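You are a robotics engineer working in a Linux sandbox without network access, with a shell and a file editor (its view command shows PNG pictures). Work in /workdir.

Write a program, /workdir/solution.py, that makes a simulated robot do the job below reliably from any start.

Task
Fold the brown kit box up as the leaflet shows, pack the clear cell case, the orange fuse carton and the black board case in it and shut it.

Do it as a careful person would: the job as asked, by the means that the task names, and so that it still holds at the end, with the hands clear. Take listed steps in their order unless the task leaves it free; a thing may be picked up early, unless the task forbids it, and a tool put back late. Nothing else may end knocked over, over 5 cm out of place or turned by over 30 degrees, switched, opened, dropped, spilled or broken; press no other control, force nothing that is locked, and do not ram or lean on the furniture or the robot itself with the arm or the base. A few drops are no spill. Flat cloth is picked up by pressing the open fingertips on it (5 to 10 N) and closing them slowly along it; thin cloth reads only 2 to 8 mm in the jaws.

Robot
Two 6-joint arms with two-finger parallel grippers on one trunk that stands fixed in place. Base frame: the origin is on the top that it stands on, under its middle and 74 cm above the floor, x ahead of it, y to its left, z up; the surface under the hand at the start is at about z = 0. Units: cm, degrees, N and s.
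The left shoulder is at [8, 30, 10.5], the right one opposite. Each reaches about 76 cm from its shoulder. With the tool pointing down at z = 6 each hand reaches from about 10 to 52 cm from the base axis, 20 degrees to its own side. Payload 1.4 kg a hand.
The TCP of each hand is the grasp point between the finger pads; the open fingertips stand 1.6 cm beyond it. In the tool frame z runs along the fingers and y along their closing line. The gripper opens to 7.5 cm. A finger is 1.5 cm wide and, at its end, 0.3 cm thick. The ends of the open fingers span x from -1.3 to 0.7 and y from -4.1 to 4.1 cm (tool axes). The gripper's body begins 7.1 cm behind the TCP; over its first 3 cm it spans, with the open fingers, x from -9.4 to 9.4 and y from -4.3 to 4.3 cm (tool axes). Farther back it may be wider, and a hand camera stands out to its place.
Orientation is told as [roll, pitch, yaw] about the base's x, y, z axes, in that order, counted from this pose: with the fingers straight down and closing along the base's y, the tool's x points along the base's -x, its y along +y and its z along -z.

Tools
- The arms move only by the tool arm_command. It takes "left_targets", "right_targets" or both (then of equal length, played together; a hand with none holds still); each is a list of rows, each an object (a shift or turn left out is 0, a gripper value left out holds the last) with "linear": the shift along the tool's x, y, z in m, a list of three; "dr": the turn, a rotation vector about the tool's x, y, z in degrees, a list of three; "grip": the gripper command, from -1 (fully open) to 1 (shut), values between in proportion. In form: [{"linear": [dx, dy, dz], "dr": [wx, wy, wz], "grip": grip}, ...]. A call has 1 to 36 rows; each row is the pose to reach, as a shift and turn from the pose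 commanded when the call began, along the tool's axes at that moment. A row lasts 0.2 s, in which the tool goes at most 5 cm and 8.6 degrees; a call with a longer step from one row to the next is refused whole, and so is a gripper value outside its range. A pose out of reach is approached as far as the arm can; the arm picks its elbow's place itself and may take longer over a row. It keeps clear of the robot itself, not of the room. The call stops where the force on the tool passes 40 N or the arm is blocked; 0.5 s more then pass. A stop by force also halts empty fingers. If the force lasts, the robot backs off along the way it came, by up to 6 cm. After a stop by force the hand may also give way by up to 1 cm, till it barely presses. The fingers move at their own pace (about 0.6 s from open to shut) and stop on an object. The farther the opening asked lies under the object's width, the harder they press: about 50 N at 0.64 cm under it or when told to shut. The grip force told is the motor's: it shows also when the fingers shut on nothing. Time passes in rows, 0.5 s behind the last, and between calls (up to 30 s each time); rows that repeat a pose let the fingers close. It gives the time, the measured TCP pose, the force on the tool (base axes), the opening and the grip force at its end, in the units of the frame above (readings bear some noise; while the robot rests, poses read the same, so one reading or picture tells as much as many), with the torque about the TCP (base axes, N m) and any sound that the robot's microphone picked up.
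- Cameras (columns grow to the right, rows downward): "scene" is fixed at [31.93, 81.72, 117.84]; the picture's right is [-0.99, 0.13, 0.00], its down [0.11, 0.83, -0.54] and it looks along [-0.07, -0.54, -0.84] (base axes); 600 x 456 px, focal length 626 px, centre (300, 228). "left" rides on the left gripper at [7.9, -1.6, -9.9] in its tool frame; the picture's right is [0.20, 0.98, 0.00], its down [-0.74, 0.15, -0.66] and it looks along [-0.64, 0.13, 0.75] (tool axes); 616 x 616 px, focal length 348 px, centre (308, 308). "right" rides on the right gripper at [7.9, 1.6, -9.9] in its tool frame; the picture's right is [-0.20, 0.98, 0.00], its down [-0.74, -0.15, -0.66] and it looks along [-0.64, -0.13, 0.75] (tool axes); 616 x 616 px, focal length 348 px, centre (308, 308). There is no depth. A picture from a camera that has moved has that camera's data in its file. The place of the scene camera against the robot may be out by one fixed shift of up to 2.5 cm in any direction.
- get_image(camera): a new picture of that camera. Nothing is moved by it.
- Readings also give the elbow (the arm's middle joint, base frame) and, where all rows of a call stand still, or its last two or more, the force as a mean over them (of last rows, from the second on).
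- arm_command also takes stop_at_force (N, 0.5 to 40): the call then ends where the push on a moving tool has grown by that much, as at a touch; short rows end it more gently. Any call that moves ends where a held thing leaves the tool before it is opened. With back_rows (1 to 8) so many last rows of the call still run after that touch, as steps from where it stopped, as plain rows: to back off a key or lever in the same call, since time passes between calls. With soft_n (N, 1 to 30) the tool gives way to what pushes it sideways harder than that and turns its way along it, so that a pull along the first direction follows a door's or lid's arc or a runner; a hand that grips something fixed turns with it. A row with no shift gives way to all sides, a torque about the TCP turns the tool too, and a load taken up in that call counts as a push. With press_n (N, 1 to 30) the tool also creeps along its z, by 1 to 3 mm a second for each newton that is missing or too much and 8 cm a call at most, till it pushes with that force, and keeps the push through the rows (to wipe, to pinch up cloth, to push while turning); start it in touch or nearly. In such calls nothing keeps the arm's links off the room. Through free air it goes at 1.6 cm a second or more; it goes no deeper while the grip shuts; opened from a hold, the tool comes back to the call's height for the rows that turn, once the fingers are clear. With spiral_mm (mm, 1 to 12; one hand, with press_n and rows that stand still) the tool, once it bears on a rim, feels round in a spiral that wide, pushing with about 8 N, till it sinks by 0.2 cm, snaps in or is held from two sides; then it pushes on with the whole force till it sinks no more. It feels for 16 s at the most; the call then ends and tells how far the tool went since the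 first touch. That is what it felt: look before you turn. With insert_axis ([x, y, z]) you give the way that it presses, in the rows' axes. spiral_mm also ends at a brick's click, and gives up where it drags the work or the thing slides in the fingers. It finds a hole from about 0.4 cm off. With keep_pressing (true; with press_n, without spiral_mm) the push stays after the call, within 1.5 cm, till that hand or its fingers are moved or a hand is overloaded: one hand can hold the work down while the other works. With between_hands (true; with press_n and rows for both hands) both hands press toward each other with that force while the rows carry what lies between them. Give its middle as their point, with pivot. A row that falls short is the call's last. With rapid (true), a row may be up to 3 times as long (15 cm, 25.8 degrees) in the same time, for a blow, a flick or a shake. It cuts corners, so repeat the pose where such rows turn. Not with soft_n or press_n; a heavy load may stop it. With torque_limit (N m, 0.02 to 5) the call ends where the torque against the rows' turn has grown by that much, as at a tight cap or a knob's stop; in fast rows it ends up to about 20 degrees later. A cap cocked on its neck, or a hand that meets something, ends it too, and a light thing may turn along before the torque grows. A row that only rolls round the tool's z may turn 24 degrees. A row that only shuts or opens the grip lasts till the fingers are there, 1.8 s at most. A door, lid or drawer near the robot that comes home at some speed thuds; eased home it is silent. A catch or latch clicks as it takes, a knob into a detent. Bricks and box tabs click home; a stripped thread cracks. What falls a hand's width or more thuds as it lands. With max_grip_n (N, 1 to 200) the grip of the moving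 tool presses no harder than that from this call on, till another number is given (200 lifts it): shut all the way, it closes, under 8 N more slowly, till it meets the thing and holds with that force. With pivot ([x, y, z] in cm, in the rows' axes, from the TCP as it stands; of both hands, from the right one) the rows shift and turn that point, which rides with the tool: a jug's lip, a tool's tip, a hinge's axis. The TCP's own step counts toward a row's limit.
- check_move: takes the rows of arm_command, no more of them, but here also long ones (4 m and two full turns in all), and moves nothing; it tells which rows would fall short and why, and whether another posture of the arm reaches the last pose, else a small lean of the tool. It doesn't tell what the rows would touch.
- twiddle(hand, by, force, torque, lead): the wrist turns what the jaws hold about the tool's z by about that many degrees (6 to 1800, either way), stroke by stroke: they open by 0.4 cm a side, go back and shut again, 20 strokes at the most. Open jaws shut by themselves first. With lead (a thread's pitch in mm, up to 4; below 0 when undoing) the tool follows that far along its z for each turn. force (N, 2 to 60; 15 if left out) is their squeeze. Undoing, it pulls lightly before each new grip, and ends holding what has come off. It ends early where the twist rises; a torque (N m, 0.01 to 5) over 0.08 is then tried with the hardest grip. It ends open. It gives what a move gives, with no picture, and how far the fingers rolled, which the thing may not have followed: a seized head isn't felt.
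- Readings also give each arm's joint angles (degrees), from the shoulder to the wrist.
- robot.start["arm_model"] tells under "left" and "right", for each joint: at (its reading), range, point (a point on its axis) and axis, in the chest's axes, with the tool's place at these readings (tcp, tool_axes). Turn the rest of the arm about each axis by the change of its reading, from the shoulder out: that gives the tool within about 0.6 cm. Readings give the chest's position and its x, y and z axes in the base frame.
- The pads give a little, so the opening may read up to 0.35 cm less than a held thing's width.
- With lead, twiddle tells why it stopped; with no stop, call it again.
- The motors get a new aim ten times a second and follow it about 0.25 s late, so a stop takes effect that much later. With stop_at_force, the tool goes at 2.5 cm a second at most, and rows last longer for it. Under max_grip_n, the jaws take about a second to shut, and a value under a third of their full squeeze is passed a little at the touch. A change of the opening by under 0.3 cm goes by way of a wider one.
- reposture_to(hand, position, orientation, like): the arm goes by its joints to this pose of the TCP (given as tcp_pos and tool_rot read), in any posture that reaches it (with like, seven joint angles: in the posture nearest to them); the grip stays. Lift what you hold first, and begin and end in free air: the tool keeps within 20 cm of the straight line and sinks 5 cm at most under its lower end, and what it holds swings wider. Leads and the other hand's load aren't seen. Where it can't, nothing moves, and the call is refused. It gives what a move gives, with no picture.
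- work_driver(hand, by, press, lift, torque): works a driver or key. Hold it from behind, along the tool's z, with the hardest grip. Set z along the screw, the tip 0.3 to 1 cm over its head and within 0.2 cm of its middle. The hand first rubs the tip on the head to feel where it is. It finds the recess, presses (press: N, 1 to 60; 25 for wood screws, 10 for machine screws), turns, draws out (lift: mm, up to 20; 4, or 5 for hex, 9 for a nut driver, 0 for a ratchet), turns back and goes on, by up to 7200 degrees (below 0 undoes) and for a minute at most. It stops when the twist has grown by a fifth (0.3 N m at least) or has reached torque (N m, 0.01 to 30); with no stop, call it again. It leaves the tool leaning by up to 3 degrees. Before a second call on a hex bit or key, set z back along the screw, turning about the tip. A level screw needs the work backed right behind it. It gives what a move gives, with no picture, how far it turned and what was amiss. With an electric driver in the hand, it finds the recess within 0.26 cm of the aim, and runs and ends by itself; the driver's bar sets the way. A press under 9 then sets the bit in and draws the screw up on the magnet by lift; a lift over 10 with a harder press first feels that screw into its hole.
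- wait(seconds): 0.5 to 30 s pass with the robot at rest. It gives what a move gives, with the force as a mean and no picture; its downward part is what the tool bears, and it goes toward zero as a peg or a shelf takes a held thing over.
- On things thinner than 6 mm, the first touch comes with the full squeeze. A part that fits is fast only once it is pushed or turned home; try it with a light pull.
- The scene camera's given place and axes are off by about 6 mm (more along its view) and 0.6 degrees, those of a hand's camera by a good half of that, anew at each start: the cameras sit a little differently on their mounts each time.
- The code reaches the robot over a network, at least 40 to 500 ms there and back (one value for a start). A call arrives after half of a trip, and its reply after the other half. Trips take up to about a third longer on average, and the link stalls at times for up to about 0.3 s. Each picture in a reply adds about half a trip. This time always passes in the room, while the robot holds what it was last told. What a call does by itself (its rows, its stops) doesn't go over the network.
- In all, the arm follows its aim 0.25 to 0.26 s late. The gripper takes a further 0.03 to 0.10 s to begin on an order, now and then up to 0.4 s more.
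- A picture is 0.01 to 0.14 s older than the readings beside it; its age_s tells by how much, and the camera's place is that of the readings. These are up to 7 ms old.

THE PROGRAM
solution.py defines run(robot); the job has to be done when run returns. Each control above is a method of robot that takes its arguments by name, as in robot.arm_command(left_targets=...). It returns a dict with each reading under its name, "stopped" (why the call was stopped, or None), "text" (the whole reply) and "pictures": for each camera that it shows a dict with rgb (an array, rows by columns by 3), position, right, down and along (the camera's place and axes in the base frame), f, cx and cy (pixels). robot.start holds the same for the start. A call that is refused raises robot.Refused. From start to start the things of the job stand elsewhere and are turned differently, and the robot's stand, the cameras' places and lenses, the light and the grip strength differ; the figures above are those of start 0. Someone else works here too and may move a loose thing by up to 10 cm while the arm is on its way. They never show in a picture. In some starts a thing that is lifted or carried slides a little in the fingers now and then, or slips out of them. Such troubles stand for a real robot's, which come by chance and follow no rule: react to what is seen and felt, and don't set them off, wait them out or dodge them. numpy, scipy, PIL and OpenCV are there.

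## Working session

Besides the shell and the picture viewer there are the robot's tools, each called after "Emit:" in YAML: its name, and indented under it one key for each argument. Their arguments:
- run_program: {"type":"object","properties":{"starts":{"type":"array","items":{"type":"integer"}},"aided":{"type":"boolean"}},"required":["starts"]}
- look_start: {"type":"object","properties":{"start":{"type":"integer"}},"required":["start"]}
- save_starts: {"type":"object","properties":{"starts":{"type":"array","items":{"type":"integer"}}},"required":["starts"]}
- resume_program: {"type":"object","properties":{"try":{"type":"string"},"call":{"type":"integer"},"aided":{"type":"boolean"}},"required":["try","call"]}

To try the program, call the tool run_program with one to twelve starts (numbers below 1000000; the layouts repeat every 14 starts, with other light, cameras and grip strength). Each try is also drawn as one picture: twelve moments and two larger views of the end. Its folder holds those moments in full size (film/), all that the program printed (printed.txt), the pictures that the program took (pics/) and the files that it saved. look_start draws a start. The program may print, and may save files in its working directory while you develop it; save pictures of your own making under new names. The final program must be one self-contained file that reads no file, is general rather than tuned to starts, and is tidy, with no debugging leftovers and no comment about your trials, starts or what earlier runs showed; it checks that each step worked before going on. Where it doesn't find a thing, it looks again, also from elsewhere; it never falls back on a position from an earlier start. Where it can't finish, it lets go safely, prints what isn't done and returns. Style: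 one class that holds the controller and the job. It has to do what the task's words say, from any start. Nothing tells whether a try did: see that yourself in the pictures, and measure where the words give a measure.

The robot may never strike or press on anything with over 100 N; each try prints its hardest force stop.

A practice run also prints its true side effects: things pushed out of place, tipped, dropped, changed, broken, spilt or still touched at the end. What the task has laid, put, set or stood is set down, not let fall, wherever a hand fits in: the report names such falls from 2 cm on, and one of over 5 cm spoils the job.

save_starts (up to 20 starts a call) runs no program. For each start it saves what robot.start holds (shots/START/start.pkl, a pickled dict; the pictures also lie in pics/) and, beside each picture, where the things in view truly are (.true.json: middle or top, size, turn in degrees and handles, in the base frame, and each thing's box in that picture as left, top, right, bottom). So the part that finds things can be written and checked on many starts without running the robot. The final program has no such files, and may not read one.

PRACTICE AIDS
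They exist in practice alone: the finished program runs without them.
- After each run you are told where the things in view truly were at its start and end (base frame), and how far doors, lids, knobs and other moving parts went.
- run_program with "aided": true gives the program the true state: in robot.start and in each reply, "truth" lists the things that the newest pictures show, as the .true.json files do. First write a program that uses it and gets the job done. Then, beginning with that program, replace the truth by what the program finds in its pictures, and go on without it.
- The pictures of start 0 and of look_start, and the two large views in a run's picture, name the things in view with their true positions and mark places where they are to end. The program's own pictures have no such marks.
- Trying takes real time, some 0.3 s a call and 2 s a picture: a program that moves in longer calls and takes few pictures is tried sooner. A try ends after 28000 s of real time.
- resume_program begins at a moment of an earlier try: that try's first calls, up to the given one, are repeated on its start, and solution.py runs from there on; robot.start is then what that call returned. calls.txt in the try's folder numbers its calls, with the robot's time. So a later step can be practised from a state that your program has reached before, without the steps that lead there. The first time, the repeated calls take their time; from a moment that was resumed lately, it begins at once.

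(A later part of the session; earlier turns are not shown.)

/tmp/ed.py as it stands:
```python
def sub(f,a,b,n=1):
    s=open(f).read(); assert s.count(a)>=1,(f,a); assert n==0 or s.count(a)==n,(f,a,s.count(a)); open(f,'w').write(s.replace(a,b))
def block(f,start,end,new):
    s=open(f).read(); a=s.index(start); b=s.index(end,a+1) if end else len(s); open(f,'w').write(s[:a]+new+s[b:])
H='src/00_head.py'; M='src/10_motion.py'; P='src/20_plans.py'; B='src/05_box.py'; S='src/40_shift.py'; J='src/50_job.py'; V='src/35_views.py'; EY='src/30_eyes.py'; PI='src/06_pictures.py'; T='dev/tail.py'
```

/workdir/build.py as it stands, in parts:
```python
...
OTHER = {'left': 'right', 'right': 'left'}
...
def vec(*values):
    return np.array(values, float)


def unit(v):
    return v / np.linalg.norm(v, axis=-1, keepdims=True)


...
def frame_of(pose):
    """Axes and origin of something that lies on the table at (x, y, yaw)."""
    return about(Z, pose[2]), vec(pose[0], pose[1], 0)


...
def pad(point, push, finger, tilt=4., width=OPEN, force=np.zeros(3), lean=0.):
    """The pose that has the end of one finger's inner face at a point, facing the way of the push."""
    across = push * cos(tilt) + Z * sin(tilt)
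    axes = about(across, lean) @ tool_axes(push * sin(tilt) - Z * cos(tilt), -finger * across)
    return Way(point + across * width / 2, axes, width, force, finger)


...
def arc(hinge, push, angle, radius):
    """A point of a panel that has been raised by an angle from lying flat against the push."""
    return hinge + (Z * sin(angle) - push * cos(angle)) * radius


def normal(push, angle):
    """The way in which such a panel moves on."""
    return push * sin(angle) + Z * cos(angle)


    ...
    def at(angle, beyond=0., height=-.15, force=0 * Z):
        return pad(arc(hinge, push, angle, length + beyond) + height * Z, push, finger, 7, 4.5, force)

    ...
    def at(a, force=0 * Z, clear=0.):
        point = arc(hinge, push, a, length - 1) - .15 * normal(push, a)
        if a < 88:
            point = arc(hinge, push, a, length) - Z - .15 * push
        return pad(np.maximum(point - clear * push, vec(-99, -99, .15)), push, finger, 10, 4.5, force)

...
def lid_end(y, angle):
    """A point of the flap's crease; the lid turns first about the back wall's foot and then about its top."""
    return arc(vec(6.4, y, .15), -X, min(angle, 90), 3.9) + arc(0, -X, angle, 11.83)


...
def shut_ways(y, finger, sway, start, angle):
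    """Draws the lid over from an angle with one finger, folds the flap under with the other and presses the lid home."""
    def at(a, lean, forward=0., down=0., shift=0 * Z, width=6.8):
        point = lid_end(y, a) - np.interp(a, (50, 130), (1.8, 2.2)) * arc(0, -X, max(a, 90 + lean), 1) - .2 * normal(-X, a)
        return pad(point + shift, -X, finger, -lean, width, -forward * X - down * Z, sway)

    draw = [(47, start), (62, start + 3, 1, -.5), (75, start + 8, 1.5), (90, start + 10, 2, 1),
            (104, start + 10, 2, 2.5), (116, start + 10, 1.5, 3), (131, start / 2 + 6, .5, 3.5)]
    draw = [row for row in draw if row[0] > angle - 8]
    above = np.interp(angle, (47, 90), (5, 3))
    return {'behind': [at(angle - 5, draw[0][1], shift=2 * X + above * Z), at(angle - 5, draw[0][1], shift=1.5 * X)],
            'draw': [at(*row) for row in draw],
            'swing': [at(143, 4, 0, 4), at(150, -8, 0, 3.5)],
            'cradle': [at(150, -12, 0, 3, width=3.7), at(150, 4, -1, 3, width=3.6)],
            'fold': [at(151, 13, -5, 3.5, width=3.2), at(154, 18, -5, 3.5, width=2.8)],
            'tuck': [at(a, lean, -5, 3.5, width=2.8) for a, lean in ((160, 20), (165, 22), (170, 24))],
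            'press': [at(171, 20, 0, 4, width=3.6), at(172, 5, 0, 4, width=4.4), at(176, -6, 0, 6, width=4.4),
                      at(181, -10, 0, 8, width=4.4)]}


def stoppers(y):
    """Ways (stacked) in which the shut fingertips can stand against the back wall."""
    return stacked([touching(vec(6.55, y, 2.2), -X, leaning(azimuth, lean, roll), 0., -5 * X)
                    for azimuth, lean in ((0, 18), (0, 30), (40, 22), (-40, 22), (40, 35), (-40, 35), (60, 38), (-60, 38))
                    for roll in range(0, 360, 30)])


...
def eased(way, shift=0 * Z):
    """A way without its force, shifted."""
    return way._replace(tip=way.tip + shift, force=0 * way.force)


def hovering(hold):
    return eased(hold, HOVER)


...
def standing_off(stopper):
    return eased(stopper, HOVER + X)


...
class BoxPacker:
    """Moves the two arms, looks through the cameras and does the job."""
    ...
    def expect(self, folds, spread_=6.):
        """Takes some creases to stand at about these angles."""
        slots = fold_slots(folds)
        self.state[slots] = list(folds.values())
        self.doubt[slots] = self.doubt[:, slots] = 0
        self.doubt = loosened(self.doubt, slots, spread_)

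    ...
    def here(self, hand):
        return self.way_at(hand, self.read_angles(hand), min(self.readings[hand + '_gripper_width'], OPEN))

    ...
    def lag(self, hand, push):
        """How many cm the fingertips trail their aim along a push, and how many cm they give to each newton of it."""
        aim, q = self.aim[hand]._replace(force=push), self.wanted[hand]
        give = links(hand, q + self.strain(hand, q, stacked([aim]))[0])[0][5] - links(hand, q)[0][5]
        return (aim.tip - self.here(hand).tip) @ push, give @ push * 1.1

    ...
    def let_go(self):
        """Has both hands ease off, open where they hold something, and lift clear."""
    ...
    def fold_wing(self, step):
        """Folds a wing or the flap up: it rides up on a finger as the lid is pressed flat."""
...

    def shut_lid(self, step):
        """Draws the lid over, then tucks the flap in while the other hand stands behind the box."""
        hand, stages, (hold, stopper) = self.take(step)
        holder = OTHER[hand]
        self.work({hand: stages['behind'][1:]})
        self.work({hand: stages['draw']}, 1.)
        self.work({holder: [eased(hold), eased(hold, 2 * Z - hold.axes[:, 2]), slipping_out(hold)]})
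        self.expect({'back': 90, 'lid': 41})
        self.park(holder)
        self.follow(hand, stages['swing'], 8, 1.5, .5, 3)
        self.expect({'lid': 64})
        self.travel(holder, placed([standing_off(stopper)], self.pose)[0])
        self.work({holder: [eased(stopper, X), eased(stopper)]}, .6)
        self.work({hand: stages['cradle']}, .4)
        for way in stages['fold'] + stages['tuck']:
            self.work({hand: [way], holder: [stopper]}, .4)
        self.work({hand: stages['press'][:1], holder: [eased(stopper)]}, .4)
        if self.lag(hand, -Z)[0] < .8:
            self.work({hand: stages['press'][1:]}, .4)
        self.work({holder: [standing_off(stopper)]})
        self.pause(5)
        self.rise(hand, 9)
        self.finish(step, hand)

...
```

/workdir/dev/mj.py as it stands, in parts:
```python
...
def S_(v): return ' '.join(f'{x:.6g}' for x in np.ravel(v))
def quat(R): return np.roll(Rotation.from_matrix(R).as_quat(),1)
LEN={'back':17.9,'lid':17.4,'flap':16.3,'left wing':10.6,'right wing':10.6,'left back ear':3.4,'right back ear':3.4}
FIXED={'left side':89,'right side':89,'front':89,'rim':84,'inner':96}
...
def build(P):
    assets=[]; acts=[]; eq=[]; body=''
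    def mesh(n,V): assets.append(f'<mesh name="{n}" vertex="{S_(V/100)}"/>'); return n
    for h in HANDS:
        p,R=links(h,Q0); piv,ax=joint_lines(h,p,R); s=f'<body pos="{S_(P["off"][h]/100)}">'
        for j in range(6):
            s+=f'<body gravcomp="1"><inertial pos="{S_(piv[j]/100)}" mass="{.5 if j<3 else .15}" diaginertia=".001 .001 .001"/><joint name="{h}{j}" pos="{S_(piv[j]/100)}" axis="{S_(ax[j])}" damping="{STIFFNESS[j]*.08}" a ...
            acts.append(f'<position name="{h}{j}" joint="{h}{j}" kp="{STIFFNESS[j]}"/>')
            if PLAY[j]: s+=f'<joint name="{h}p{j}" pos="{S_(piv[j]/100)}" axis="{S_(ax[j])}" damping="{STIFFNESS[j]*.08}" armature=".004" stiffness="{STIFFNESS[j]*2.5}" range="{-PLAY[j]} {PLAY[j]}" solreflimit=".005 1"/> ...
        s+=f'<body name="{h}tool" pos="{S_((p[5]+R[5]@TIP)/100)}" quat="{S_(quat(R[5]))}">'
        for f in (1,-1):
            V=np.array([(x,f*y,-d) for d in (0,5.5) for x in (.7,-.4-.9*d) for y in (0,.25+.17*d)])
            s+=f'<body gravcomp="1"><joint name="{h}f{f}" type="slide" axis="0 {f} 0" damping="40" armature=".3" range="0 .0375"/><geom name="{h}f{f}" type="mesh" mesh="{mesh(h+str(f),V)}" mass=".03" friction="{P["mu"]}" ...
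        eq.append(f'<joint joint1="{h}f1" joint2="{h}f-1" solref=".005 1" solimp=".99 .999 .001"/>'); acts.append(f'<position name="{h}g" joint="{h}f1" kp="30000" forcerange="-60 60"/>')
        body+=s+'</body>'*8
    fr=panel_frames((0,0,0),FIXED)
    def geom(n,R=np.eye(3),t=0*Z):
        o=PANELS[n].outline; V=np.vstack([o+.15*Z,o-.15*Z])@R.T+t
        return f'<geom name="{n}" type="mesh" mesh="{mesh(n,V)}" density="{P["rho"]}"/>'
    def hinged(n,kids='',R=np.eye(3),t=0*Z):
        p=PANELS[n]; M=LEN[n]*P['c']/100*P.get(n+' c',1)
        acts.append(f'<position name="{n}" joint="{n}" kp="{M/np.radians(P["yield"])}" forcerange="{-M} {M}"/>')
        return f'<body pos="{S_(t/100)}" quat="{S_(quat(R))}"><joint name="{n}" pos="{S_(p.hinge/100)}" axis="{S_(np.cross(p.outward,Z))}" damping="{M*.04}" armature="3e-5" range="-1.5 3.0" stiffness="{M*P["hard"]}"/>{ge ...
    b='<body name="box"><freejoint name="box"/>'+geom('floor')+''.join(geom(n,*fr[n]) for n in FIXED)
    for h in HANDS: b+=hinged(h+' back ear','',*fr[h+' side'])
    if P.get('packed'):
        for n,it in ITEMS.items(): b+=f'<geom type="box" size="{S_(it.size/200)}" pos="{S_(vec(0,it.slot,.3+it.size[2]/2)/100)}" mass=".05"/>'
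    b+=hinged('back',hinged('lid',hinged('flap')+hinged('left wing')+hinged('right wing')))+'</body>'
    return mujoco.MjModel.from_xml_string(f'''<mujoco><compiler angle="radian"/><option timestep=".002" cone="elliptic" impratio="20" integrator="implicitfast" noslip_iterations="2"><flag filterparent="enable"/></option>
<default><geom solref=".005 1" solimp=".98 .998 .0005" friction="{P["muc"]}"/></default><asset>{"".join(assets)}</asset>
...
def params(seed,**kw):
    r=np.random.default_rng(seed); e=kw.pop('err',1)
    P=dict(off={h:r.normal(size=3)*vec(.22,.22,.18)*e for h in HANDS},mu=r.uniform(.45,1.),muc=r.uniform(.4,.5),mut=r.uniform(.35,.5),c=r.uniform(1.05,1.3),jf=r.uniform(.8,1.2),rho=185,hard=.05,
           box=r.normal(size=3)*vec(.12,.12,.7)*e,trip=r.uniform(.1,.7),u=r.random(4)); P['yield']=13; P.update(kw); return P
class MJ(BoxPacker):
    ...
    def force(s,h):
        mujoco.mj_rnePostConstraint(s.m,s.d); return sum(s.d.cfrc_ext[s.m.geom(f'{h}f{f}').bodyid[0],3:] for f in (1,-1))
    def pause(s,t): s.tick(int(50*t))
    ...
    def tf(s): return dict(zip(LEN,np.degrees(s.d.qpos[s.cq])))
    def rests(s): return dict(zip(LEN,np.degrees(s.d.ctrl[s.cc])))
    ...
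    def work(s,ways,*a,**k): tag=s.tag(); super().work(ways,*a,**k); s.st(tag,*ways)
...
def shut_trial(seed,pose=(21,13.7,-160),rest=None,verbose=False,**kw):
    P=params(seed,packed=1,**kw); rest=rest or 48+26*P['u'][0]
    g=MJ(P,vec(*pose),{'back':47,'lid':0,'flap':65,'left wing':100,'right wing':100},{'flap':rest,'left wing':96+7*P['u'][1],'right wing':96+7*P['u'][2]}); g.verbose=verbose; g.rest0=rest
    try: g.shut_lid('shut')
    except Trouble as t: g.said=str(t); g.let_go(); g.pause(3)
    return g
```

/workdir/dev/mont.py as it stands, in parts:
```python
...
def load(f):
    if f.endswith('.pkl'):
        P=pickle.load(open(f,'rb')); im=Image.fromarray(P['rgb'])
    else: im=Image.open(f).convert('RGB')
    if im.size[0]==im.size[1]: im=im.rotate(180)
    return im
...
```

```bash
cd /workdir && python3 - <<'EOF'
exec(open('/tmp/ed.py').read())
sub('dev/mj.py',"""        return f'<geom name="{n}" type="mesh" mesh""","""        if len(o)==4 and n!='flap' or n=='inner':
            lo,hi=o.min(0),o.max(0); return f'<geom name="{n}" type="box" size="{S_((hi-lo+.3*Z)/200)}" pos="{S_((R@(hi+lo)/2+t)/100)}" quat="{S_(quat(R))}" density="{P["rho"]}"/>'
        return f'<geom name="{n}" type="mesh" mesh""")
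sub('dev/mj.py','noslip_iterations="2"','noslip_iterations="4"')
sub('dev/mj.py',"        if len(o)==4 and n!='flap' or n=='inner':\n            lo,hi=o.min(0),o.max(0);","        if len(o)==4 and n!='flap' or n=='inner':\n            lo,hi=o.min(0),o.max(0); lo[0]+=.3*(n=='inner');")
EOF
cat > /tmp/m1.py <<'EOF'
exec(open('/workdir/dev/load.py').read()); exec(open('/workdir/dev/mj.py').read())
t=time.time(); g=shut_trial(0,(19,4,15),rest=62,verbose=True,err=0,mu=.8); print(g.tf(),g.rests(),g.hardest,time.time()-t)
EOF
python3 /tmp/m1.py 2>&1 | cut -c1-160 | sed 's/np.float64//g' | head -7
```

```text
t2 take r [-2.5 6. 3.8] e[0. 0. 0.2] F[0. 0. 0.] w0.0 | back=46 lid=-0 flap=62 box[-0. 0. 0.]
t4 take r [-2.6 6.1 2.6] e[-0.1 0.1 -0. ] F[-1. 0. 12.] w-0.0 | back=46 lid=-0 flap=62 box[-0. -0. -0.]
t6 take l [16.4 -4.5 15. ] e[-0. 0. -0.] F[0. 0. 0.] w6.8 | back=46 lid=-0 flap=62 box[0. -0. -0.]
t7 behind l [15.9 -4.5 9.9] e[0. 0. -0.1] F[0. 0. 0.] w6.8 | back=46 lid=-0 flap=62 box[0. -0. -0.]
t13 draw l [-3. -4.3 11.4] e[0.1 0.2 -0.3] F[1. -0. 3.] w6.8 | back=91 lid=40 flap=62 box[0. -0. -0.]
t16 shut_lid r [-7.2 6. 7. ] e[0. -0. -0.2] F[0. 0. 0.] w-0.0 | back=91 lid=40 flap=62 box[0. -0. 0.]
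t22 swing f5 l [-5. -4.3 9.1] e[0.2 0.2 -0.4] F[1. -1. 2.] w6.8 | back=91 lid=61 flap=62 box[0. -0. 0.]
```

```bash
cd /workdir && cat > /tmp/m2.py <<'EOF'
exec(open('/workdir/dev/load.py').read()); exec(open('/workdir/dev/mj.py').read())
g=shut_trial(0,(19,4,15),rest=62,err=0,mu=.8); print(*[l[:150] for l in g.notes[8:]],sep='\n')
def summ(g):
    F=g.tf(); mx=max(float(re.search(r'flap=(-?\d+)',l)[1]) for l in g.notes)
    return f"{'OK ' if F['back']+F['lid']>174 and F['flap']>70 else 'BAD'} mu{g.P['mu']:.2f} r0 {g.rest0:.0f} max {mx:.0f} rest {g.rests()['flap']:.0f} end {F['back']:.0f} {F['lid']:.0f} {F['flap']:.0f} hard{g.hardest:.0f}"
for seed in range(14): print(seed,summ(shut_trial(seed,(19,4,15))))
EOF
python3 /tmp/m2.py 2>&1
```

```text
t27 cradle l [-3.6 -4.3 8.6] e[0.1 0.2 -0.3] F[-0. -0. 2.] w3.6 | back=82 lid=72 flap=64 box[-0.2 -0.1 -1. ]
t29 shut_lid l [-3.6 -4.2 8.4] e[-0.1 0.3 -0.1] F[-5. 1. 4.] w3.2 r [6.6 -4.4 2. ] e[-0.4 0. -0. ] F[4. -0. 0.] w-0.0 | back=83 lid=73 flap=68 box[-0.
t30 shut_lid l [-4. -4.3 8. ] e[-0.5 0.2 -0. ] F[-6. 1. 4.] w2.8 r [6.6 -4.4 2. ] e[-0.4 0. -0. ] F[4. -0. 0.] w-0.0 | back=83 lid=75 flap=69 box[-0.2
t32 shut_lid l [-4.4 -4.3 7. ] e[-0.5 0.2 -0.1] F[-6. 1. 4.] w2.8 r [6.5 -4.4 2. ] e[-0.5 0. -0. ] F[4. 0. 0.] w-0.0 | back=85 lid=79 flap=67 box[-0.2
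t33 shut_lid l [-4.6 -4.3 6.2] e[-0.4 0.2 0. ] F[-6. 1. 5.] w2.8 r [6.5 -4.4 2. ] e[-0.5 0. -0. ] F[3. 0. 0.] w-0.0 | back=86 lid=82 flap=65 box[-0.2 
t35 shut_lid l [-4.7 -4.4 6.3] e[-0.4 0.1 0.9] F[-7. 4. 10.] w2.8 r [6.5 -4.4 2. ] e[-0.5 0. -0. ] F[4. 0. 0.] w-0.0 | back=86 lid=82 flap=64 box[-0.2
t36 press l [-5.2 -4.3 5.5] e[-0.4 0.2 0.4] F[-1. 1. 5.] w3.6 r [6.7 -4.3 2. ] e[-0.2 0.1 -0.1] F[0. -0. -0.] w-0.0 | back=89 lid=81 flap=61 box[-0.2 
t39 press l [-5.5 -4.3 6. ] e[-0.1 0.2 1.5] F[-0. 5. 18.] w4.4 | back=91 lid=82 flap=51 box[-0.2 -0.1 -0.8]
t40 shut_lid r [7.9 -4.3 5.4] e[-0.1 0.2 0.1] F[0. 0. 0.] w-0.0 | back=91 lid=82 flap=51 box[-0.2 -0.1 -0.8]
0 BAD mu0.78 r0 53 max 58 rest 50 end 67 62 50 hard17
1 BAD mu0.91 r0 60 max 66 rest 60 end 68 61 61 hard18
2 BAD mu0.55 r0 64 max 72 rest 49 end 68 62 49 hard19
3 BAD mu0.71 r0 73 max 83 rest 73 end 67 60 73 hard15
4 BAD mu0.89 r0 58 max 65 rest 58 end 67 60 58 hard17
5 BAD mu0.67 r0 70 max 78 rest 70 end 65 59 70 hard13
6 BAD mu0.82 r0 53 max 58 rest 53 end 68 62 53 hard14
7 BAD mu0.45 r0 62 max 70 rest 45 end 71 62 45 hard19
8 BAD mu0.69 r0 59 max 66 rest 59 end 67 62 61 hard21
9 BAD mu0.92 r0 68 max 77 rest 68 end 67 61 68 hard15
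10 BAD mu0.83 r0 72 max 80 rest 72 end 67 60 72 hard14
11 BAD mu0.49 r0 68 max 76 rest 52 end 67 61 52 hard18
12 BAD mu0.82 r0 60 max 67 rest 49 end 67 61 49 hard18
13 BAD mu0.79 r0 59 max 65 rest 52 end 66 61 52 hard17
```

```bash
cd /workdir && cat >> dev/mj.py <<'EOF'
def wing_trial(seed,step,pose,verbose=False,start=0,**kw):
    P=params(seed,**kw); done={'flap':{'left wing':100,'right wing':100},'right wing':{'left wing':100},'left wing':{}}[step]; back=14+6*P['u'][0]
    g=MJ(P,vec(*pose),{'back':back,'lid':0,'flap':0,'left wing':0,'right wing':0,**done,step:start},{}); g.verbose=verbose; g.show=('back',step); g.expect({'back':17})
    try: g.fold_wing(step)
    except Trouble as t: g.said=str(t); g.let_go(); g.pause(3)
    return g
EOF
cat > /tmp/m3.py <<'EOF'
exec(open('/workdir/dev/load.py').read()); exec(open('/workdir/dev/mj.py').read())
for c,y,mu in ((1.2,13,.8),(.8,13,.8),(1.2,40,.8),(.8,13,.45)):
  print('c',c,'yield',y,'mu',mu)
  for step,pose in (('left wing',(16,9,23)),('right wing',(23.3,30,-50)),('flap',(22,16,-105))):
    g=wing_trial(0,step,pose,err=0,mu=mu,c=c,jf=1,**{'yield':y})
    print('  ',step[:5],*[re.sub(r'^t\d+ | w-?0.0|back=\d+ |box.*|.*\] [lr] (?=\[)','',l) for l in g.notes if 'meet' in l or 'sweep' in l],f'{g.tf()[step]:.0f}')
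EOF
python3 /tmp/m3.py 2>&1 | cut -c1-260
```

```text
c 1.2 yield 13 mu 0.8
   left  meet r [18.1 -2.4 0.3] e[-0.2 -0.1 -0. ] F[-1. -2. 25.] l [18.4 10.8 0.2] e[0.1 0.1 -0.2] F[0. 3. 0.] | LW=25  sweep f6 l [18.5 8.9 2. ] e[0.2 -0.2 0.1] F[0. 6. 1.] | LW=77  sweep f15 l [18.6 6.6 0.8] e[0.3 -0.4 -0.5] F[0. 4. 8.] | LW=163  96
   right meet l [18.5 2.5 0.4] e[0.2 0.2 0.1] F[-1. 4. 25.] r [17.9 -10.6 0.5] e[0.2 0. -0.2] F[0. -2. -1.] | RW=14  sweep f7 r [18.1 -10.5 0.6] e[-0.1 -1.5 -1.2] F[-1. -8. -2.] | RW=17  sweep f16 r [18.2 -10.6 0.3] e[-0.1 -3.6 -1. ] F[-0. -12. 17.] w-0.1 | RW
   flap meet l [15.7 3. 0.2] e[0.1 -0. -0.1] F[-2. 0. 24.] r [24.1 3.4 0.3] e[-0. 0.4 -0.1] F[3. 0. -1.] | flap=35  sweep f8 r [22.6 3.3 1.5] e[0.1 0.3 -0.3] F[6. 0. -3.] | flap=78  sweep f16 r [22.4 3.2 1.6] e[0.4 0.2 -0.4] F[15. 1. 2.] w-0.1 | flap=83  50
c 0.8 yield 13 mu 0.8
   left  meet r [18.2 -2.4 0.3] e[-0.1 -0.1 -0. ] F[-1. -2. 25.] l [18.4 10.7 0.3] e[0.1 0. -0.2] F[0. 3. -0.] | LW=25  sweep f4 l [18.5 8.9 1.9] e[0.2 -0.2 0.1] F[0. 4. -1.] | LW=77  sweep f13 l [18.6 6.7 0.8] e[0.3 -0.4 -0.5] F[0. 3. 6.] | LW=164  97
   right meet l [18.5 2.5 0.4] e[0.2 0.2 0.1] F[-1. 4. 25.] r [17.9 -10.6 0.5] e[0.2 0.1 -0.2] F[0. -2. -0.] | RW=12  sweep f6 r [18.1 -7.2 3. ] e[-0.2 1.9 1.2] F[-0. -4. -0.] | RW=102  sweep f8 r [18.1 -5.8 1.2] e[-0.2 1.3 -0. ] F[-1. -1. 4.] | RW=160  95
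   flap meet l [15.7 3. 0.2] e[0. 0. -0.1] F[-2. 0. 24.] r [24.1 3.4 0.3] e[-0. 0.4 -0.1] F[3. 0. -1.] | flap=35  sweep f6 r [22.6 3.3 1.5] e[0.1 0.3 -0.3] F[4. 0. -4.] | flap=78  sweep f16 r [21.7 3.3 1.5] e[-0.2 0.3 -0.5] F[11. -1. -2.] | flap=112  66
c 1.2 yield 40 mu 0.8
   left  meet r [18.2 -2.4 0.3] e[-0.1 -0.1 -0. ] F[-1. -3. 25.] l [18.4 10.7 0.3] e[0.1 -0. -0.2] F[0. 2. -1.] | LW=21  sweep f5 l [18.5 8.7 2.2] e[0.2 -0.4 0.3] F[0. 5. 1.] | LW=75  sweep f14 l [18.5 6.3 0.9] e[0.2 -0.7 -0.4] F[0. 3. 6.] | LW=161  95
   right meet l [18.5 2.5 0.4] e[0.2 0.2 0.1] F[-1. 4. 25.] r [17.9 -10.5 0.6] e[0.1 0.1 -0.1] F[0. -1. -1.] | RW=15  sweep f5 r [18.1 -9.1 2.6] e[-0.2 0. 0.7] F[0. -7. 2.] | RW=61  sweep f10 r [18.1 -5.8 1.2] e[-0.2 1.2 -0.1] F[-1. -2. 6.] | RW=160  94
   flap meet l [15.7 3. 0.2] e[0. -0. -0.1] F[-2. 0. 24.] r [24. 3.4 0.3] e[-0.1 0.4 -0.1] F[2. 0. -1.] | flap=35  sweep f7 r [22.6 3.3 1.5] e[0.1 0.3 -0.4] F[6. 0. -3.] | flap=76  sweep f16 r [22.3 3.3 1.6] e[0.4 0.3 -0.5] F[14. 0. 1.] w-0.1 | flap=85  51
c 0.8 yield 13 mu 0.45
   left  meet r [18.2 -2.3 0.3] e[-0.1 -0. -0. ] F[-1. -2. 25.] l [18.4 10.7 0.2] e[0.1 0.1 -0.2] F[0. 2. -1.] | LW=23  sweep f4 l [18.5 8.8 1.8] e[0.2 -0.3 -0. ] F[0. 3. -1.] | LW=77  sweep f13 l [18.5 6.7 0.8] e[0.2 -0.4 -0.5] F[0. 3. 6.] | LW=163  96
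   right meet l [18.5 2.4 0.4] e[0.2 0.1 0.1] F[-1. 4. 25.] r [17.7 -10. 1.3] e[-0.1 0.7 0.7] F[0. 0. 0.] | RW=0  sweep f0 r [18.2 -8.8 2.1] e[-0. 0.3 0.2] F[0. 0. 0.] | RW=0  sweep f4 r [18.5 -6.9 0.6] e[0.3 0.1 -0.7] F[0. -0. 0.] | RW=0  -0
   flap meet l [15.6 3. 0.2] e[-0.1 0. -0.1] F[-2. -0. 25.] r [24.1 3.4 0.3] e[-0. 0.4 -0.1] F[3. 0. -0.] | flap=32  sweep f6 r [22.5 3.3 1.7] e[-0. 0.3 -0.2] F[6. 0. -2.] | flap=78  sweep f14 r [15.5 5.1 5.3] e[-6.5 2.1 3.3] F[0. 0. 0.] | flap=57  57
```

```bash
cd /workdir && cat > /tmp/m4.py <<'EOF'
exec(open('/workdir/dev/load.py').read()); exec(open('/workdir/dev/mj.py').read())
def seq(g,n,keys): return [int(re.search(n+r'=(-?\d+)',l)[1]) for l in g.notes if any(k in l for k in keys)]
pick=lambda o:abs(o.stages['draw'][0].axes[1,2])<.3
for c,y,hard in ((1.2,13,.05),(1.3,45,.05),(.5,13,1.3),(1.6,70,.05),(.9,30,.3))[int(sys.argv[1])::2]:
  kw={'c':c,'yield':y,'hard':hard,'err':0,'jf':1}
  o=[]
  for st in (0,53,100):
    g=wing_trial(0,'left wing',(16,9,23),start=st,mu=.8,**kw); o.append(([re.search(r'f\d+',l)[0] for l in g.notes if 'sweep' in l],seq(g,'LW',['sweep'])))
  print(c,y,hard,*o)
  for mu in (.7,1.,1.4):
    g=shut_trial(0,(19,4,15),rest=58,mu=mu,pick=pick,**kw); F=g.tf()
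    print('   mu',mu,seq(g,'flap',['cradle','shut_lid l','press']),seq(g,'back',['cradle','shut_lid l'])[:3],f"rest {g.rests()['flap']:.0f} end {F['back']:.0f} {F['lid']:.0f} {F['flap']:.0f}")
EOF
(python3 /tmp/m4.py 0 > /tmp/a.txt 2>&1 & python3 /tmp/m4.py 1 > /tmp/b.txt 2>&1; wait); cat /tmp/a.txt /tmp/b.txt | tr -d "'" | cut -c1-200
```

```text
1.2 13 0.05 ([f6, f15], [77, 163]) ([f4, f16], [77, 164]) ([f1, f16], [100, 169])
   mu 0.7 [60, 65, 66, 63, 62, 59, 58, 46] [82, 82, 83] rest 45 end 70 62 45
   mu 1.0 [60, 63, 64, 64, 63, 58, 56, 46] [82, 83, 83] rest 45 end 70 62 45
   mu 1.4 [60, 64, 65, 64, 62, 59, 56, 47] [83, 82, 83] rest 46 end 70 62 46
0.5 13 1.3 ([f4, f15], [77, 162]) ([f3, f16], [78, 164]) ([f1, f16], [100, 169])
   mu 0.7 [61, 68, 70, 65, 64, 59, 56, 30] [84, 82, 83] rest 32 end 74 63 32
   mu 1.0 [61, 69, 73, 67, 63, 59, 55, 30] [82, 82, 83] rest 33 end 73 62 33
   mu 1.4 [61, 69, 75, 69, 64, 59, 55, 32] [82, 82, 83] rest 42 end 72 62 42
0.9 30 0.3 ([f5, f14], [77, 161]) ([f3, f16], [78, 164]) ([f1, f15], [100, 170])
   mu 0.7 [63, 74, 77, 72, 69, 68, 56, 24] [82, 82, 83] rest 22 end 76 64 22
   mu 1.0 [62, 73, 76, 71, 67, 60, 55, 26] [82, 82, 83] rest 22 end 74 63 22
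   mu 1.4 [61, 74, 81, 75, 70, 70, 69] [82, 82, 82] rest 58 end 68 62 58
1.3 45 0.05 ([f5, f14], [74, 160]) ([f3, f16], [78, 164]) ([f1, f16], [100, 168])
   mu 0.7 [63, 76, 81, 75, 72, 72, 57, 20] [82, 82, 83] rest 22 end 77 65 22
   mu 1.0 [64, 76, 82, 77, 73, 72, 57, 20] [82, 82, 82] rest 22 end 75 63 22
   mu 1.4 [59, 76, 84, 79, 74, 74, 70] [82, 82, 82] rest 58 end 69 63 58
1.6 70 0.05 ([f5, f16], [73, 159]) ([f3, f16], [78, 162]) ([f1, f16], [100, 165])
   mu 0.7 [63, 78, 83, 78, 75, 74, 57, 15] [82, 82, 83] rest 22 end 77 65 22
   mu 1.0 [63, 78, 84, 79, 75, 75, 57, 15] [82, 82, 83] rest 22 end 77 65 22
   mu 1.4 [59, 79, 86, 81, 77, 76, 70] [82, 82, 82] rest 58 end 71 62 58
```

```bash
cd /workdir
python3 - <<'EOF'
exec(open('/tmp/ed.py').read())
block(B,"    draw = [(47, start)","def stoppers",'''    def cradling(a, flap, down=2.5, clear=0.):
        rear = lid_end(y, a) - arc(0, -X, a, K['d']) - .2 * normal(-X, a)
        front = lid_end(y, a) + arc(0, -X, a + flap, K['r']) - (.15 + clear) * normal(-X, a + flap)
        tilt = np.degrees(np.arcsin(unit(front - rear)[2]))
        return pad(rear, -X, finger, tilt, np.linalg.norm(front - rear), -down * Z, sway)._replace(finger=-finger)

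    def pressing(a, lean, down, width):
        return pad(lid_end(y, a) - arc(0, -X, a, K['d']) - .2 * normal(-X, a), -X, finger, -lean, width, -down * Z, sway)

    draw = [(47, start), (62, start + 3, 1, -.5), (75, start + 8, 1.5), (90, start + 10, 2, 1),
            (104, start + 10, 2, 2.5), (116, start + 10, 1.5, 3), (131, start / 2 + 6, .5, 3.5)]
    draw = [row for row in draw if row[0] > angle - 8]
    above, a0, f = np.interp(angle, (47, 90), (5, 3)), K['a0'], K['f']
    return {'behind': [at(angle - 5, draw[0][1], shift=2 * X + above * Z), at(angle - 5, draw[0][1], shift=1.5 * X)],
            'draw': [at(*row) for row in draw],
            'swing': [at(143, 4, 0, 4), at(150, -8, 0, 3.5)],
            'cradle': [cradling(a0, 45, clear=.4), cradling(a0, 65)],
            'fold': [cradling(a0 + 1, 85, K['down']), cradling(a0 + 2, 102, K['down']), cradling(a0 + 4, f, K['down'])],
            'tuck': [cradling(a, f, K['down']) for a in (161, K['a1'])],
            'press': [pressing(171, 12, 4, 4.8), pressing(174, 0, 5, 5.4), pressing(178, -8, 7, 5.4), pressing(181, -10, 9, 5.4)]}


K = dict(d=4.2, r=2.2, a0=150, a1=168, f=115, down=2.5, f0=3, most=13, slack=.5, gain=.8, tries=3)


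''')
block(J,"        self.work({hand: stages['cradle']}, .4)","        self.work({holder: [standing_off(stopper)]})",'''        self.work({hand: stages['cradle'], holder: [stopper._replace(force=-1.5 * X)]}, .5)
        newtons = self.squeeze(hand, stages['fold'], stopper)
        self.work({hand: [pushed(way, newtons * X) for way in stages['tuck']], holder: [pushed(eased(stopper), -newtons * X)]}, .7)
        self.work({hand: stages['press'], holder: [eased(stopper)]}, .5)
''')
sub(J,"    def shut_lid(self, step):",'''    def squeeze(self, hand, ways, stopper):
        """Pushes the flap along some ways as hard as that takes, and the stopper as hard against it; gives that force."""
        push, newtons = frame_of(self.pose)[0] @ X, K['f0']
        for way in ways:
            for _ in range(K['tries']):
                self.work({hand: [pushed(way, newtons * X)], OTHER[hand]: [pushed(eased(stopper), -newtons * X)]}, .7)
                behind, give = np.add(self.lag(hand, push), self.lag(OTHER[hand], -push))
                behind += K['slack'] + (self.here(hand).width - way.width) / 2
                newtons = np.clip(newtons + K['gain'] * behind / give, 0, K['most'])
                if behind < .3:
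                    break
        return newtons

    def shut_lid(self, step):''')
sub(B,"def hovering(hold):",'''def pushed(way, force):
    return way._replace(force=way.force + force)


def hovering(hold):''')
sub('dev/mj.py',"    P=params(seed,packed=1,**kw); rest","    r=np.random.default_rng(seed+999); y=r.uniform(13,70); kw={'yield':y,'c':np.interp(y,(13,70),(1.15,1.7)),'flap c':r.uniform(.5,1),'back c':r.uniform(.5,1),'mu':r.uniform(.55,1.3),**kw}\n    P=params(seed,packed=1,**kw); rest")
EOF
cat > /tmp/m5.py <<'EOF'
exec(open('/workdir/dev/load.py').read()); exec(open('/workdir/dev/mj.py').read())
def seq(g,n,keys): return [int(re.search(n+r'=(-?\d+)',l)[1]) for l in g.notes if any(k in l for k in keys)]
def ok(g): F=g.tf(); return F['back']+F['lid']>174 and F['flap']>70
def summ(g):
    F=g.tf()
    return f"{'OK ' if ok(g) else 'BAD'} mu{g.P['mu']:.2f} y{g.P['yield']:.0f} fc{g.P['flap c']:.2f} r0 {g.rest0:.0f} {seq(g,'flap',['cradle','squeeze','tuck','press'])} rest {g.rests()['flap']:.0f} end {F['back']:.0f} {F['lid']:.0f} {F['flap']:.0f} hard{g.hardest:.0f}"
pick=lambda o:abs(o.stages['draw'][0].axes[1,2])<.3
if __name__=='__main__':
    g=shut_trial(0,(19,4,15),rest=58,err=0,pick=pick); print(*[l[:170] for l in g.notes[8:]],sep='\n')
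    for seed in range(12): print(seed,summ(shut_trial(seed,(19,4,15),pick=pick)))
EOF
python3 /tmp/m5.py 2>&1
```

```text
t27 cradle r [-3.1 -4.5 8.4] e[-0.2 -0. -0.1] F[-1. 0. 2.] w5.7 l [6.9 -4.5 2. ] e[-0. 0. -0.] F[2. 1. 1.] w-0.0 | back=85 lid=69 flap=58 box[-0. -0. -0.]
t28 squeeze r [-2.2 -4.5 7.9] e[0.6 0. -0.1] F[-2. -0. 2.] w5.1 l [6.8 -4.6 2.1] e[-0.1 0. 0. ] F[3. 2. 1.] w-0.0 | back=83 lid=71 flap=77 box[-0. -0. -0.1]
t29 squeeze r [-2.4 -4.5 7.6] e[0.1 -0. -0.1] F[-3. 0. 2.] w4.6 l [6.8 -4.6 2.1] e[-0.1 0. 0. ] F[2. 0. -0.] w-0.0 | back=83 lid=73 flap=82 box[-0. -0.1 -0.1]
t31 squeeze r [-2.4 -4.5 7.3] e[-0. -0. -0.] F[-3. 0. 3.] w4.1 l [6.8 -4.6 2.1] e[-0.1 0. 0. ] F[2. 0. -0.] w-0.0 | back=83 lid=74 flap=93 box[-0. -0.1 -0.1]
t32 squeeze r [-2.4 -4.5 7.3] e[-0. -0. -0.] F[-4. -0. 3.] w4.1 l [6.8 -4.6 2.1] e[-0.1 0. 0. ] F[3. 0. 0.] w-0.0 | back=83 lid=74 flap=93 box[-0. -0.1 -0.2]
t33 squeeze r [-2.4 -4.5 7.3] e[-0. -0. -0.] F[-4. 0. 3.] w4.1 l [6.8 -4.6 2.1] e[-0.1 0. 0. ] F[3. 0. -0.] w-0.0 | back=83 lid=74 flap=93 box[-0. -0.1 -0.2]
t35 tuck r [-3.1 -4.5 5.1] e[-0.2 0. 0. ] F[-5. -0. 4.] w4.1 l [6.7 -4.6 2.1] e[-0.2 0. 0. ] F[3. 0. 0.] w-0.0 | back=86 lid=84 flap=94 box[-0. -0.1 -0.1]
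t38 press r [-3.6 -4.6 4.4] e[0.3 -0.1 -0.2] F[0. 0. 8.] w5.4 l [6.9 -4.6 2. ] e[-0.1 -0.1 0. ] F[0. 0. 0.] w-0.0 | back=88 lid=95 flap=84 box[-0. -0.1 -0.6]
t39 shut_lid l [7.8 -4.6 5.1] e[-0.1 -0. -0.1] F[0. 0. 0.] w0.0 | back=88 lid=95 flap=84 box[-0. -0.1 -0.6]
0 OK  mu1.11 y57 fc0.59 r0 53 [53, 73, 79, 80, 80, 93, 93, 93, 93, 84] rest 55 end 88 95 84 hard15
1 BAD mu0.70 y43 fc0.80 r0 60 [64, 73, 75, 79, 79, 79, 79, 33] rest 33 end 74 62 33 hard15
2 BAD mu1.19 y48 fc0.51 r0 64 [65, 85, 88, 101, 101, 87] rest 64 end 71 62 65 hard17
3 BAD mu0.84 y35 fc0.68 r0 73 [73, 85, 89, 101, 101, 84] rest 73 end 68 63 73 hard15
4 OK  mu1.05 y24 fc0.63 r0 58 [58, 72, 73, 73, 79, 79, 79, 94, 94, 95, 94, 84] rest 58 end 88 95 84 hard16
5 OK  mu0.84 y13 fc0.57 r0 70 [73, 79, 80, 80, 82, 83, 90, 105, 108, 110, 106, 84] rest 70 end 88 95 84 hard16
6 BAD mu1.03 y18 fc0.97 r0 53 [55, 61, 62, 62, 63, 66, 66, 66, 64, 43] rest 49 end 65 55 49 hard17
7 BAD mu0.73 y32 fc0.80 r0 62 [67, 75, 76, 77, 81, 81, 81, 88, 37] rest 40 end 74 60 40 hard16
8 BAD mu0.70 y17 fc0.91 r0 59 [62, 66, 66, 68, 69, 69, 71, 73, 74, 75, 47] rest 46 end 66 58 46 hard18
9 BAD mu1.29 y23 fc0.91 r0 68 [68, 77, 78, 79, 89, 89, 89, 103, 103, 103, 103, 92] rest 68 end 86 84 91 hard23
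10 OK  mu0.76 y16 fc0.66 r0 72 [76, 82, 84, 84, 85, 96, 96, 93, 94, 84] rest 72 end 88 95 84 hard16
11 OK  mu1.29 y18 fc0.77 r0 68 [69, 76, 90, 104, 103, 83] rest 68 end 88 95 84 hard14
```

```bash
cd /workdir && cat > /tmp/m6.py <<'EOF'
exec(open('/tmp/m5.py').read().split("if __name__")[0])
import multiprocessing as mp
def ok(g):
    l=[l for l in g.notes if 'press' in l]
    if not l: return False
    b,d,f=map(int,re.search(r'back=(\d+) lid=(\d+) flap=(-?\d+)',l[-1]).groups()); return b+d>176 and f>70
def one(a):
    seed,k,kw=a; K.update(k); MJ.plans={kk:v for kk,v in MJ.plans.items() if getattr(MJ,'kk',None)==k}; MJ.kk=k
    kw=dict(kw); pose=kw.pop('pose',(19,4,15)); g=shut_trial(seed,pose,pick=PICK[kw.pop('sway',15)],**kw); return ok(g),g.rests()['flap'],max(seq(g,'flap',['t'])),g.hardest,f'{seed} '+summ(g)
PICK={15:pick,30:lambda o:abs(o.stages['draw'][0].axes[1,2])>.4,0:None}
K0=dict(K)
def batch(k={},n=30,show=0,**kw):
    with mp.Pool(2) as p: R=p.map(one,[(s,{**K0,**k},kw) for s in range(n)],chunksize=n//2)
    o,rest,mx,hard=(np.array([r[i] for r in R]) for i in range(4))
    print(k,kw,f'in {o.sum()}/{n} rest>76: {(rest[o]>76).sum()} maxf {np.percentile(mx,[10,50,90,100])} hard {hard.max():.0f}',flush=True)
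    for r in [r for r in R if not r[0] or r[1]>76][:show]: print('   ',r[4])
EOF
cat > /tmp/m7.py <<'EOF'
exec(open('/tmp/m6.py').read())
batch(dict(f=125,gain=1.3,f0=4,slack=.6),show=4)
batch(dict(f=125,gain=1.3,f0=4,slack=.6,down=.5),show=4)
batch(dict(f=125,gain=1.3,f0=4,slack=.6,down=.5,r=2.6),show=4)
EOF
time python3 /tmp/m7.py 2>&1
```

```text
{'f': 125, 'gain': 1.3, 'f0': 4, 'slack': 0.6} {} in 25/30 rest>76: 0 maxf [ 92.6 109.  117.  120. ] hard 21
    6 BAD mu1.03 y18 fc0.97 r0 53 [55, 62, 64, 64, 65, 88, 88, 88, 89, 44] rest 49 end 65 55 49 hard17
    15 BAD mu1.29 y38 fc0.79 r0 54 [54, 74, 86, 86, 86, 110, 110, 86] rest 61 end 63 56 61 hard21
    23 BAD mu1.03 y13 fc0.96 r0 58 [58, 64, 64, 64, 65, 82, 82, 82, 83, 47] rest 49 end 68 59 49 hard20
    27 BAD mu0.58 y23 fc0.80 r0 57 [62, 70, 70, 70, 72, 74, 75, 40] rest 38 end 72 59 38 hard19
{'f': 125, 'gain': 1.3, 'f0': 4, 'slack': 0.6, 'down': 0.5} {} in 25/30 rest>76: 0 maxf [ 89.  106.  116.1 120. ] hard 19
    6 BAD mu1.03 y18 fc0.97 r0 53 [55, 62, 64, 65, 65, 83, 83, 84, 89, 44] rest 49 end 65 55 49 hard17
    15 BAD mu1.29 y38 fc0.79 r0 54 [54, 73, 80, 81, 83, 105, 105, 31] rest 34 end 66 62 34 hard18
    23 BAD mu1.03 y13 fc0.96 r0 58 [58, 64, 64, 69, 69, 70, 69, 48] rest 50 end 68 59 50 hard19
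    27 BAD mu0.58 y23 fc0.80 r0 57 [62, 69, 70, 72, 74, 76, 78, 40] rest 38 end 72 59 38 hard17
{'f': 125, 'gain': 1.3, 'f0': 4, 'slack': 0.6, 'down': 0.5, 'r': 2.6} {} in 23/30 rest>76: 0 maxf [106.8 112.5 127.  128. ] hard 30
    1 BAD mu0.70 y43 fc0.80 r0 60 [66, 80, 86, 88, 90, 105, 109, 115, 67, 67] rest 67 end 54 43 67 hard18
    9 BAD mu1.29 y23 fc0.91 r0 68 [68, 80, 82, 83, 84, 108, 108, 90] rest 68 end 88 95 84 hard30
    14 BAD mu0.89 y58 fc0.54 r0 61 [70, 91, 99, 102, 105, 120, 125, 126, 73, 73] rest 72 end 54 45 73 hard17
    17 BAD mu0.98 y26 fc0.72 r0 63 [67, 82, 84, 85, 91, 98, 102, 125, 127, 69, 69] rest 69 end 55 43 69 hard22
real	1m19.645s
user	2m35.107s
sys	0m0.344s
```

```bash
cd /workdir && cat > /tmp/m7.py <<'EOF'
exec(open('/tmp/m6.py').read())
K.update(dict(f=125,gain=1.3,f0=4,slack=.6))
for seed in (6,15,27):
    g=shut_trial(seed,(19,4,15),pick=pick); print(g.P['off'],g.P['box'])
    print(*[re.sub(r' -4\.\d| w-?0\.0|squeeze |box.*','',l)[:150] for l in g.notes[8:-1]][-5:],sep='\n')
EOF
python3 /tmp/m7.py 2>&1
```

```text
{'left': array([ 0.2,  0.4, -0.5]), 'right': array([-0. ,  0.2,  0.2])} [-0.1 -0.1  0.3]
t26 r [-2.4 7.7] e[-0.2 -0. 0.4] F[-7. -0. 5.] w3.8 l [6.5 2.2] e[-0.4 -0. 0.1] F[5. -0. -1.] | back=82 lid=72 flap=88 
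t27 r [-2.4 7.7] e[-0.2 -0. 0.4] F[-7. -0. 5.] w3.8 l [6.5 2.2] e[-0.4 0. 0.1] F[5. -0. -1.] | back=82 lid=72 flap=88 
t28 r [-2.4 7.8] e[-0.2 -0. 0.4] F[-8. -0. 6.] w3.8 l [6.5 2.2] e[-0.4 0. 0.1] F[6. -0. -1.] | back=82 lid=72 flap=88 
t29 tuck r [-3.2 5.9] e[-0.5 -0.1 0.8] F[-11. -2. 10.] w3.7 l [6.5 2.2] e[-0.5 -0. 0.1] F[7. 0. -0.] | back=85 lid=80 flap=89 
t32 press r [-4.2 5.5] e[-0.3 -0. 0.9] F[-1. -0. 14.] w5.4 l [6.8 2.1] e[-0.1 -0.1 0. ] F[0. 0. 0.] | back=91 lid=83 flap=44 
{'left': array([-0.3, -0.2,  0.1]), 'right': array([-0.1,  0.1,  0.1])} [-0.1  0.   0.2]
t28 r [-2.2 7.9] e[0.3 -0. 0.2] F[-4. -0. 4.] w4.6 l [7. 2.1] e[0.1 -0. 0. ] F[5. 0. -0.] | back=81 lid=71 flap=86 
t29 r [-2.2 7.9] e[0.3 -0. 0.2] F[-5. -0. 4.] w4.6 l [7. 2.1] e[0.1 -0. 0. ] F[5. -0. -1.] | back=81 lid=71 flap=86 
t30 r [-1.7 7.9] e[0.5 -0. 0.6] F[-6. -1. 5.] w3.8 l [7. 2. ] e[0.1 -0. 0. ] F[5. -0. -1.] | back=81 lid=70 flap=110 
t31 tuck r [-2.7 5.8] e[0. -0. 0.6] F[-9. -1. 7.] w3.8 l [6.8 2.1] e[-0.1 -0. 0. ] F[5. -0. -1.] | back=85 lid=80 flap=110 
t34 press r [-3.6 6.7] e[0.3 0.2 2.1] F[-1. -2. 21.] w5.4 l [7.1 2. ] e[0.1 -0.1 -0. ] F[2. 1. 0.] | back=85 lid=80 flap=86 
{'left': array([0.3, 0.2, 0.2]), 'right': array([-0.2,  0.2, -0. ])} [-0.1 -0.2 -0.1]
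t27 r [-3.2 7.2] e[-1. 0. -0.1] F[-6. 0. 3.] w3.7 l [6.3 2.2] e[-0.7 0.1 0.1] F[4. 1. 1.] | back=84 lid=77 flap=70 
t28 r [-3.1 7.2] e[-0.9 0. -0.1] F[-7. 0. 3.] w3.7 l [6.3 2.2] e[-0.7 0.1 0.1] F[4. 1. 1.] | back=84 lid=77 flap=72 
t29 r [-3.1 7.2] e[-0.9 0. -0.1] F[-8. 0. 4.] w3.8 l [6.3 2.2] e[-0.7 0.1 0.2] F[5. 1. 1.] | back=84 lid=77 flap=74 
t31 tuck r [-3.5 6.7] e[-0.7 0. 1.6] F[-13. -3. 16.] w3.8 l [6.3 2.2] e[-0.7 0.1 0.2] F[7. 0. 1.] | back=85 lid=81 flap=75 
t33 press r [-3.9 5.6] e[-0. 0.1 1. ] F[-1. -0. 15.] w5.4 l [6.7 2.1] e[-0.3 -0. 0. ] F[0. 0. 0.] | back=91 lid=84 flap=40 
```

```bash
cd /workdir && python3 - <<'EOF'
exec(open('/tmp/ed.py').read())
sub(B,"def cradling(a, flap, down=2.5, clear=0.):","def cradling(a, flap, radius, down=2.5, clear=0.):")
sub(B,"arc(0, -X, a + flap, K['r'])","arc(0, -X, a + flap, radius)")
block(B,"            'cradle': [cradling","def stoppers",'''            'cradle': [cradling(a0, 45, K['r0'], clear=.4), cradling(a0, 62, K['r0'])],
            'fold': [cradling(a0 + 1, 82, K['r1'], K['down']), cradling(a0 + 2, 102, K['r2'], K['down']), cradling(a0 + 4, f, K['r3'], K['down'])],
            'tuck': [cradling(a, f - K['df'] * (a > 165), K['r3'], K['down2']) for a in (161, K['a1'])],
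            'press': [pressing(K['a1'] + 1, 8, 5, 4.3), pressing(175, -2, 6, 5.2), pressing(178, -8, 7, 5.4), pressing(181, -10, 9, 5.4)]}


K = dict(d=4.2, r0=3.2, r1=3.3, r2=3.2, r3=2.2, a0=150, a1=170, f=125, df=0, down=2.5, down2=5, f0=4, most=13, slack=.6, gain=1.3, tries=3)


''')
EOF
cat > /tmp/m7.py <<'EOF'
exec(open('/tmp/m6.py').read())
batch(dict(),show=4)
batch(dict(r0=2.7,r1=2.8,r2=2.7),show=4)
EOF
time python3 /tmp/m7.py 2>&1
```

```text
{} {} in 18/30 rest>76: 0 maxf [113.7 123.  130.  131. ] hard 54
    0 BAD mu1.11 y57 fc0.59 r0 53 [53, 77, 99, 123, 122, 80] rest 67 end 65 54 67 hard49
    3 BAD mu0.84 y35 fc0.68 r0 73 [73, 84, 103, 125, 125, 90] rest 74 end 62 45 74 hard50
    4 BAD mu1.05 y24 fc0.63 r0 58 [58, 72, 94, 119, 118, 17] rest 22 end 68 60 22 hard43
    11 BAD mu1.29 y18 fc0.77 r0 68 [69, 69, 84, 104, 99, 45] rest 58 end 58 41 58 hard51
{'r0': 2.7, 'r1': 2.8, 'r2': 2.7} {} in 29/30 rest>76: 0 maxf [106.9 116.  122.1 125. ] hard 30
    26 BAD mu0.74 y60 fc0.81 r0 55 [56, 76, 77, 90, 89, 86] rest 55 end 79 59 55 hard30
real	0m52.617s
user	1m41.825s
sys	0m0.335s
```

```bash
cd /workdir && cat > /tmp/m7.py <<'EOF'
exec(open('/tmp/m6.py').read())
def work(s,ways,*a,**k):
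    if len(next(iter(ways.values())))==4 and len(ways)==2:
        for w in zip(*ways.values()) if 0 else range(4):
            BoxPacker.work(s,{h:[l[min(w,len(l)-1)]] for h,l in ways.items()},*a,**k); s.st('press',*ways)
    else: tag=s.tag(); BoxPacker.work(s,ways,*a,**k); s.st(tag,*ways)
MJ.work=work
for seed in (0,4):
    g=shut_trial(seed,(19,4,15),pick=pick); print(g.P['off'],g.P['box'])
    print(*[re.sub(r' -4\.\d| w-?0\.0|squeeze | l \[.*\|','',l)[:150] for l in g.notes[8:-1]][-7:],sep='\n')
EOF
python3 /tmp/m7.py 2>&1
```

```text
{'left': array([ 0. , -0. ,  0.1]), 'right': array([ 0. , -0.1,  0.1])} [ 0.  -0.3 -0.2]
t29 l [-1.7 4.7 7.4] e[1. 0.2 0.2] F[-1. -0. 2.] w5.0 r [6.8 4.6 2. ] e[-0.1 0. -0. ] F[2. -0. -0.] | back=81 lid=67 flap=99 box[-0.1 -0.2 0.2]
t31 l [-0.1 4.4 8.6] e[2.1 -0.1 1.3] F[-2. 1. 10.] w3.8 r [7.1 4.6 2. ] e[0.1 0.1 -0. ] F[4. -1. 1.] | back=74 lid=63 flap=123 box[-0.1 -0.2 0.2]
t33 tuck back=81 lid=71 flap=122 box[-0.1 -0.2 0.1]
t35 press back=81 lid=72 flap=109 box[-0.1 -0.2 -0. ]
t36 press back=81 lid=72 flap=88 box[-0.1 -0.2 -0.1]
t37 press back=81 lid=72 flap=82 box[-0.1 -0.2 -0. ]
t39 press back=81 lid=72 flap=80 box[-0.1 -0.2 -0. ]
{'left': array([-0.1, -0. ,  0.3]), 'right': array([ 0.1, -0.4, -0. ])} [0.2 0.  0.4]
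t33 l [-1.7 4.5 7.7] e[0.9 0. 0.5] F[-2. 0. 4.] w5.0 r [6.7 4.6 2.1] e[-0.2 0. 0. ] F[2. -0. -0.] | back=88 lid=57 flap=94 box[0.2 0.1 0.7]
t35 l [0.3 4.4 8.8] e[2.5 -0.1 1.5] F[-1. 1. 10.] w3.8 r [7.2 4.6 2. ] e[0.2 0.1 -0. ] F[4. -1. 0.] | back=76 lid=58 flap=119 box[0.2 0.1 0.7]
t37 tuck back=80 lid=69 flap=118 box[0.2 0.1 0.7]
t39 press back=77 lid=65 flap=105 box[0.2 0.1 0.6]
t40 press back=78 lid=67 flap=82 box[0.2 0.1 0.5]
t42 press back=78 lid=67 flap=76 box[0.2 0.1 0.5]
t43 press back=78 lid=67 flap=55 box[0.2 0.1 0.5]
```

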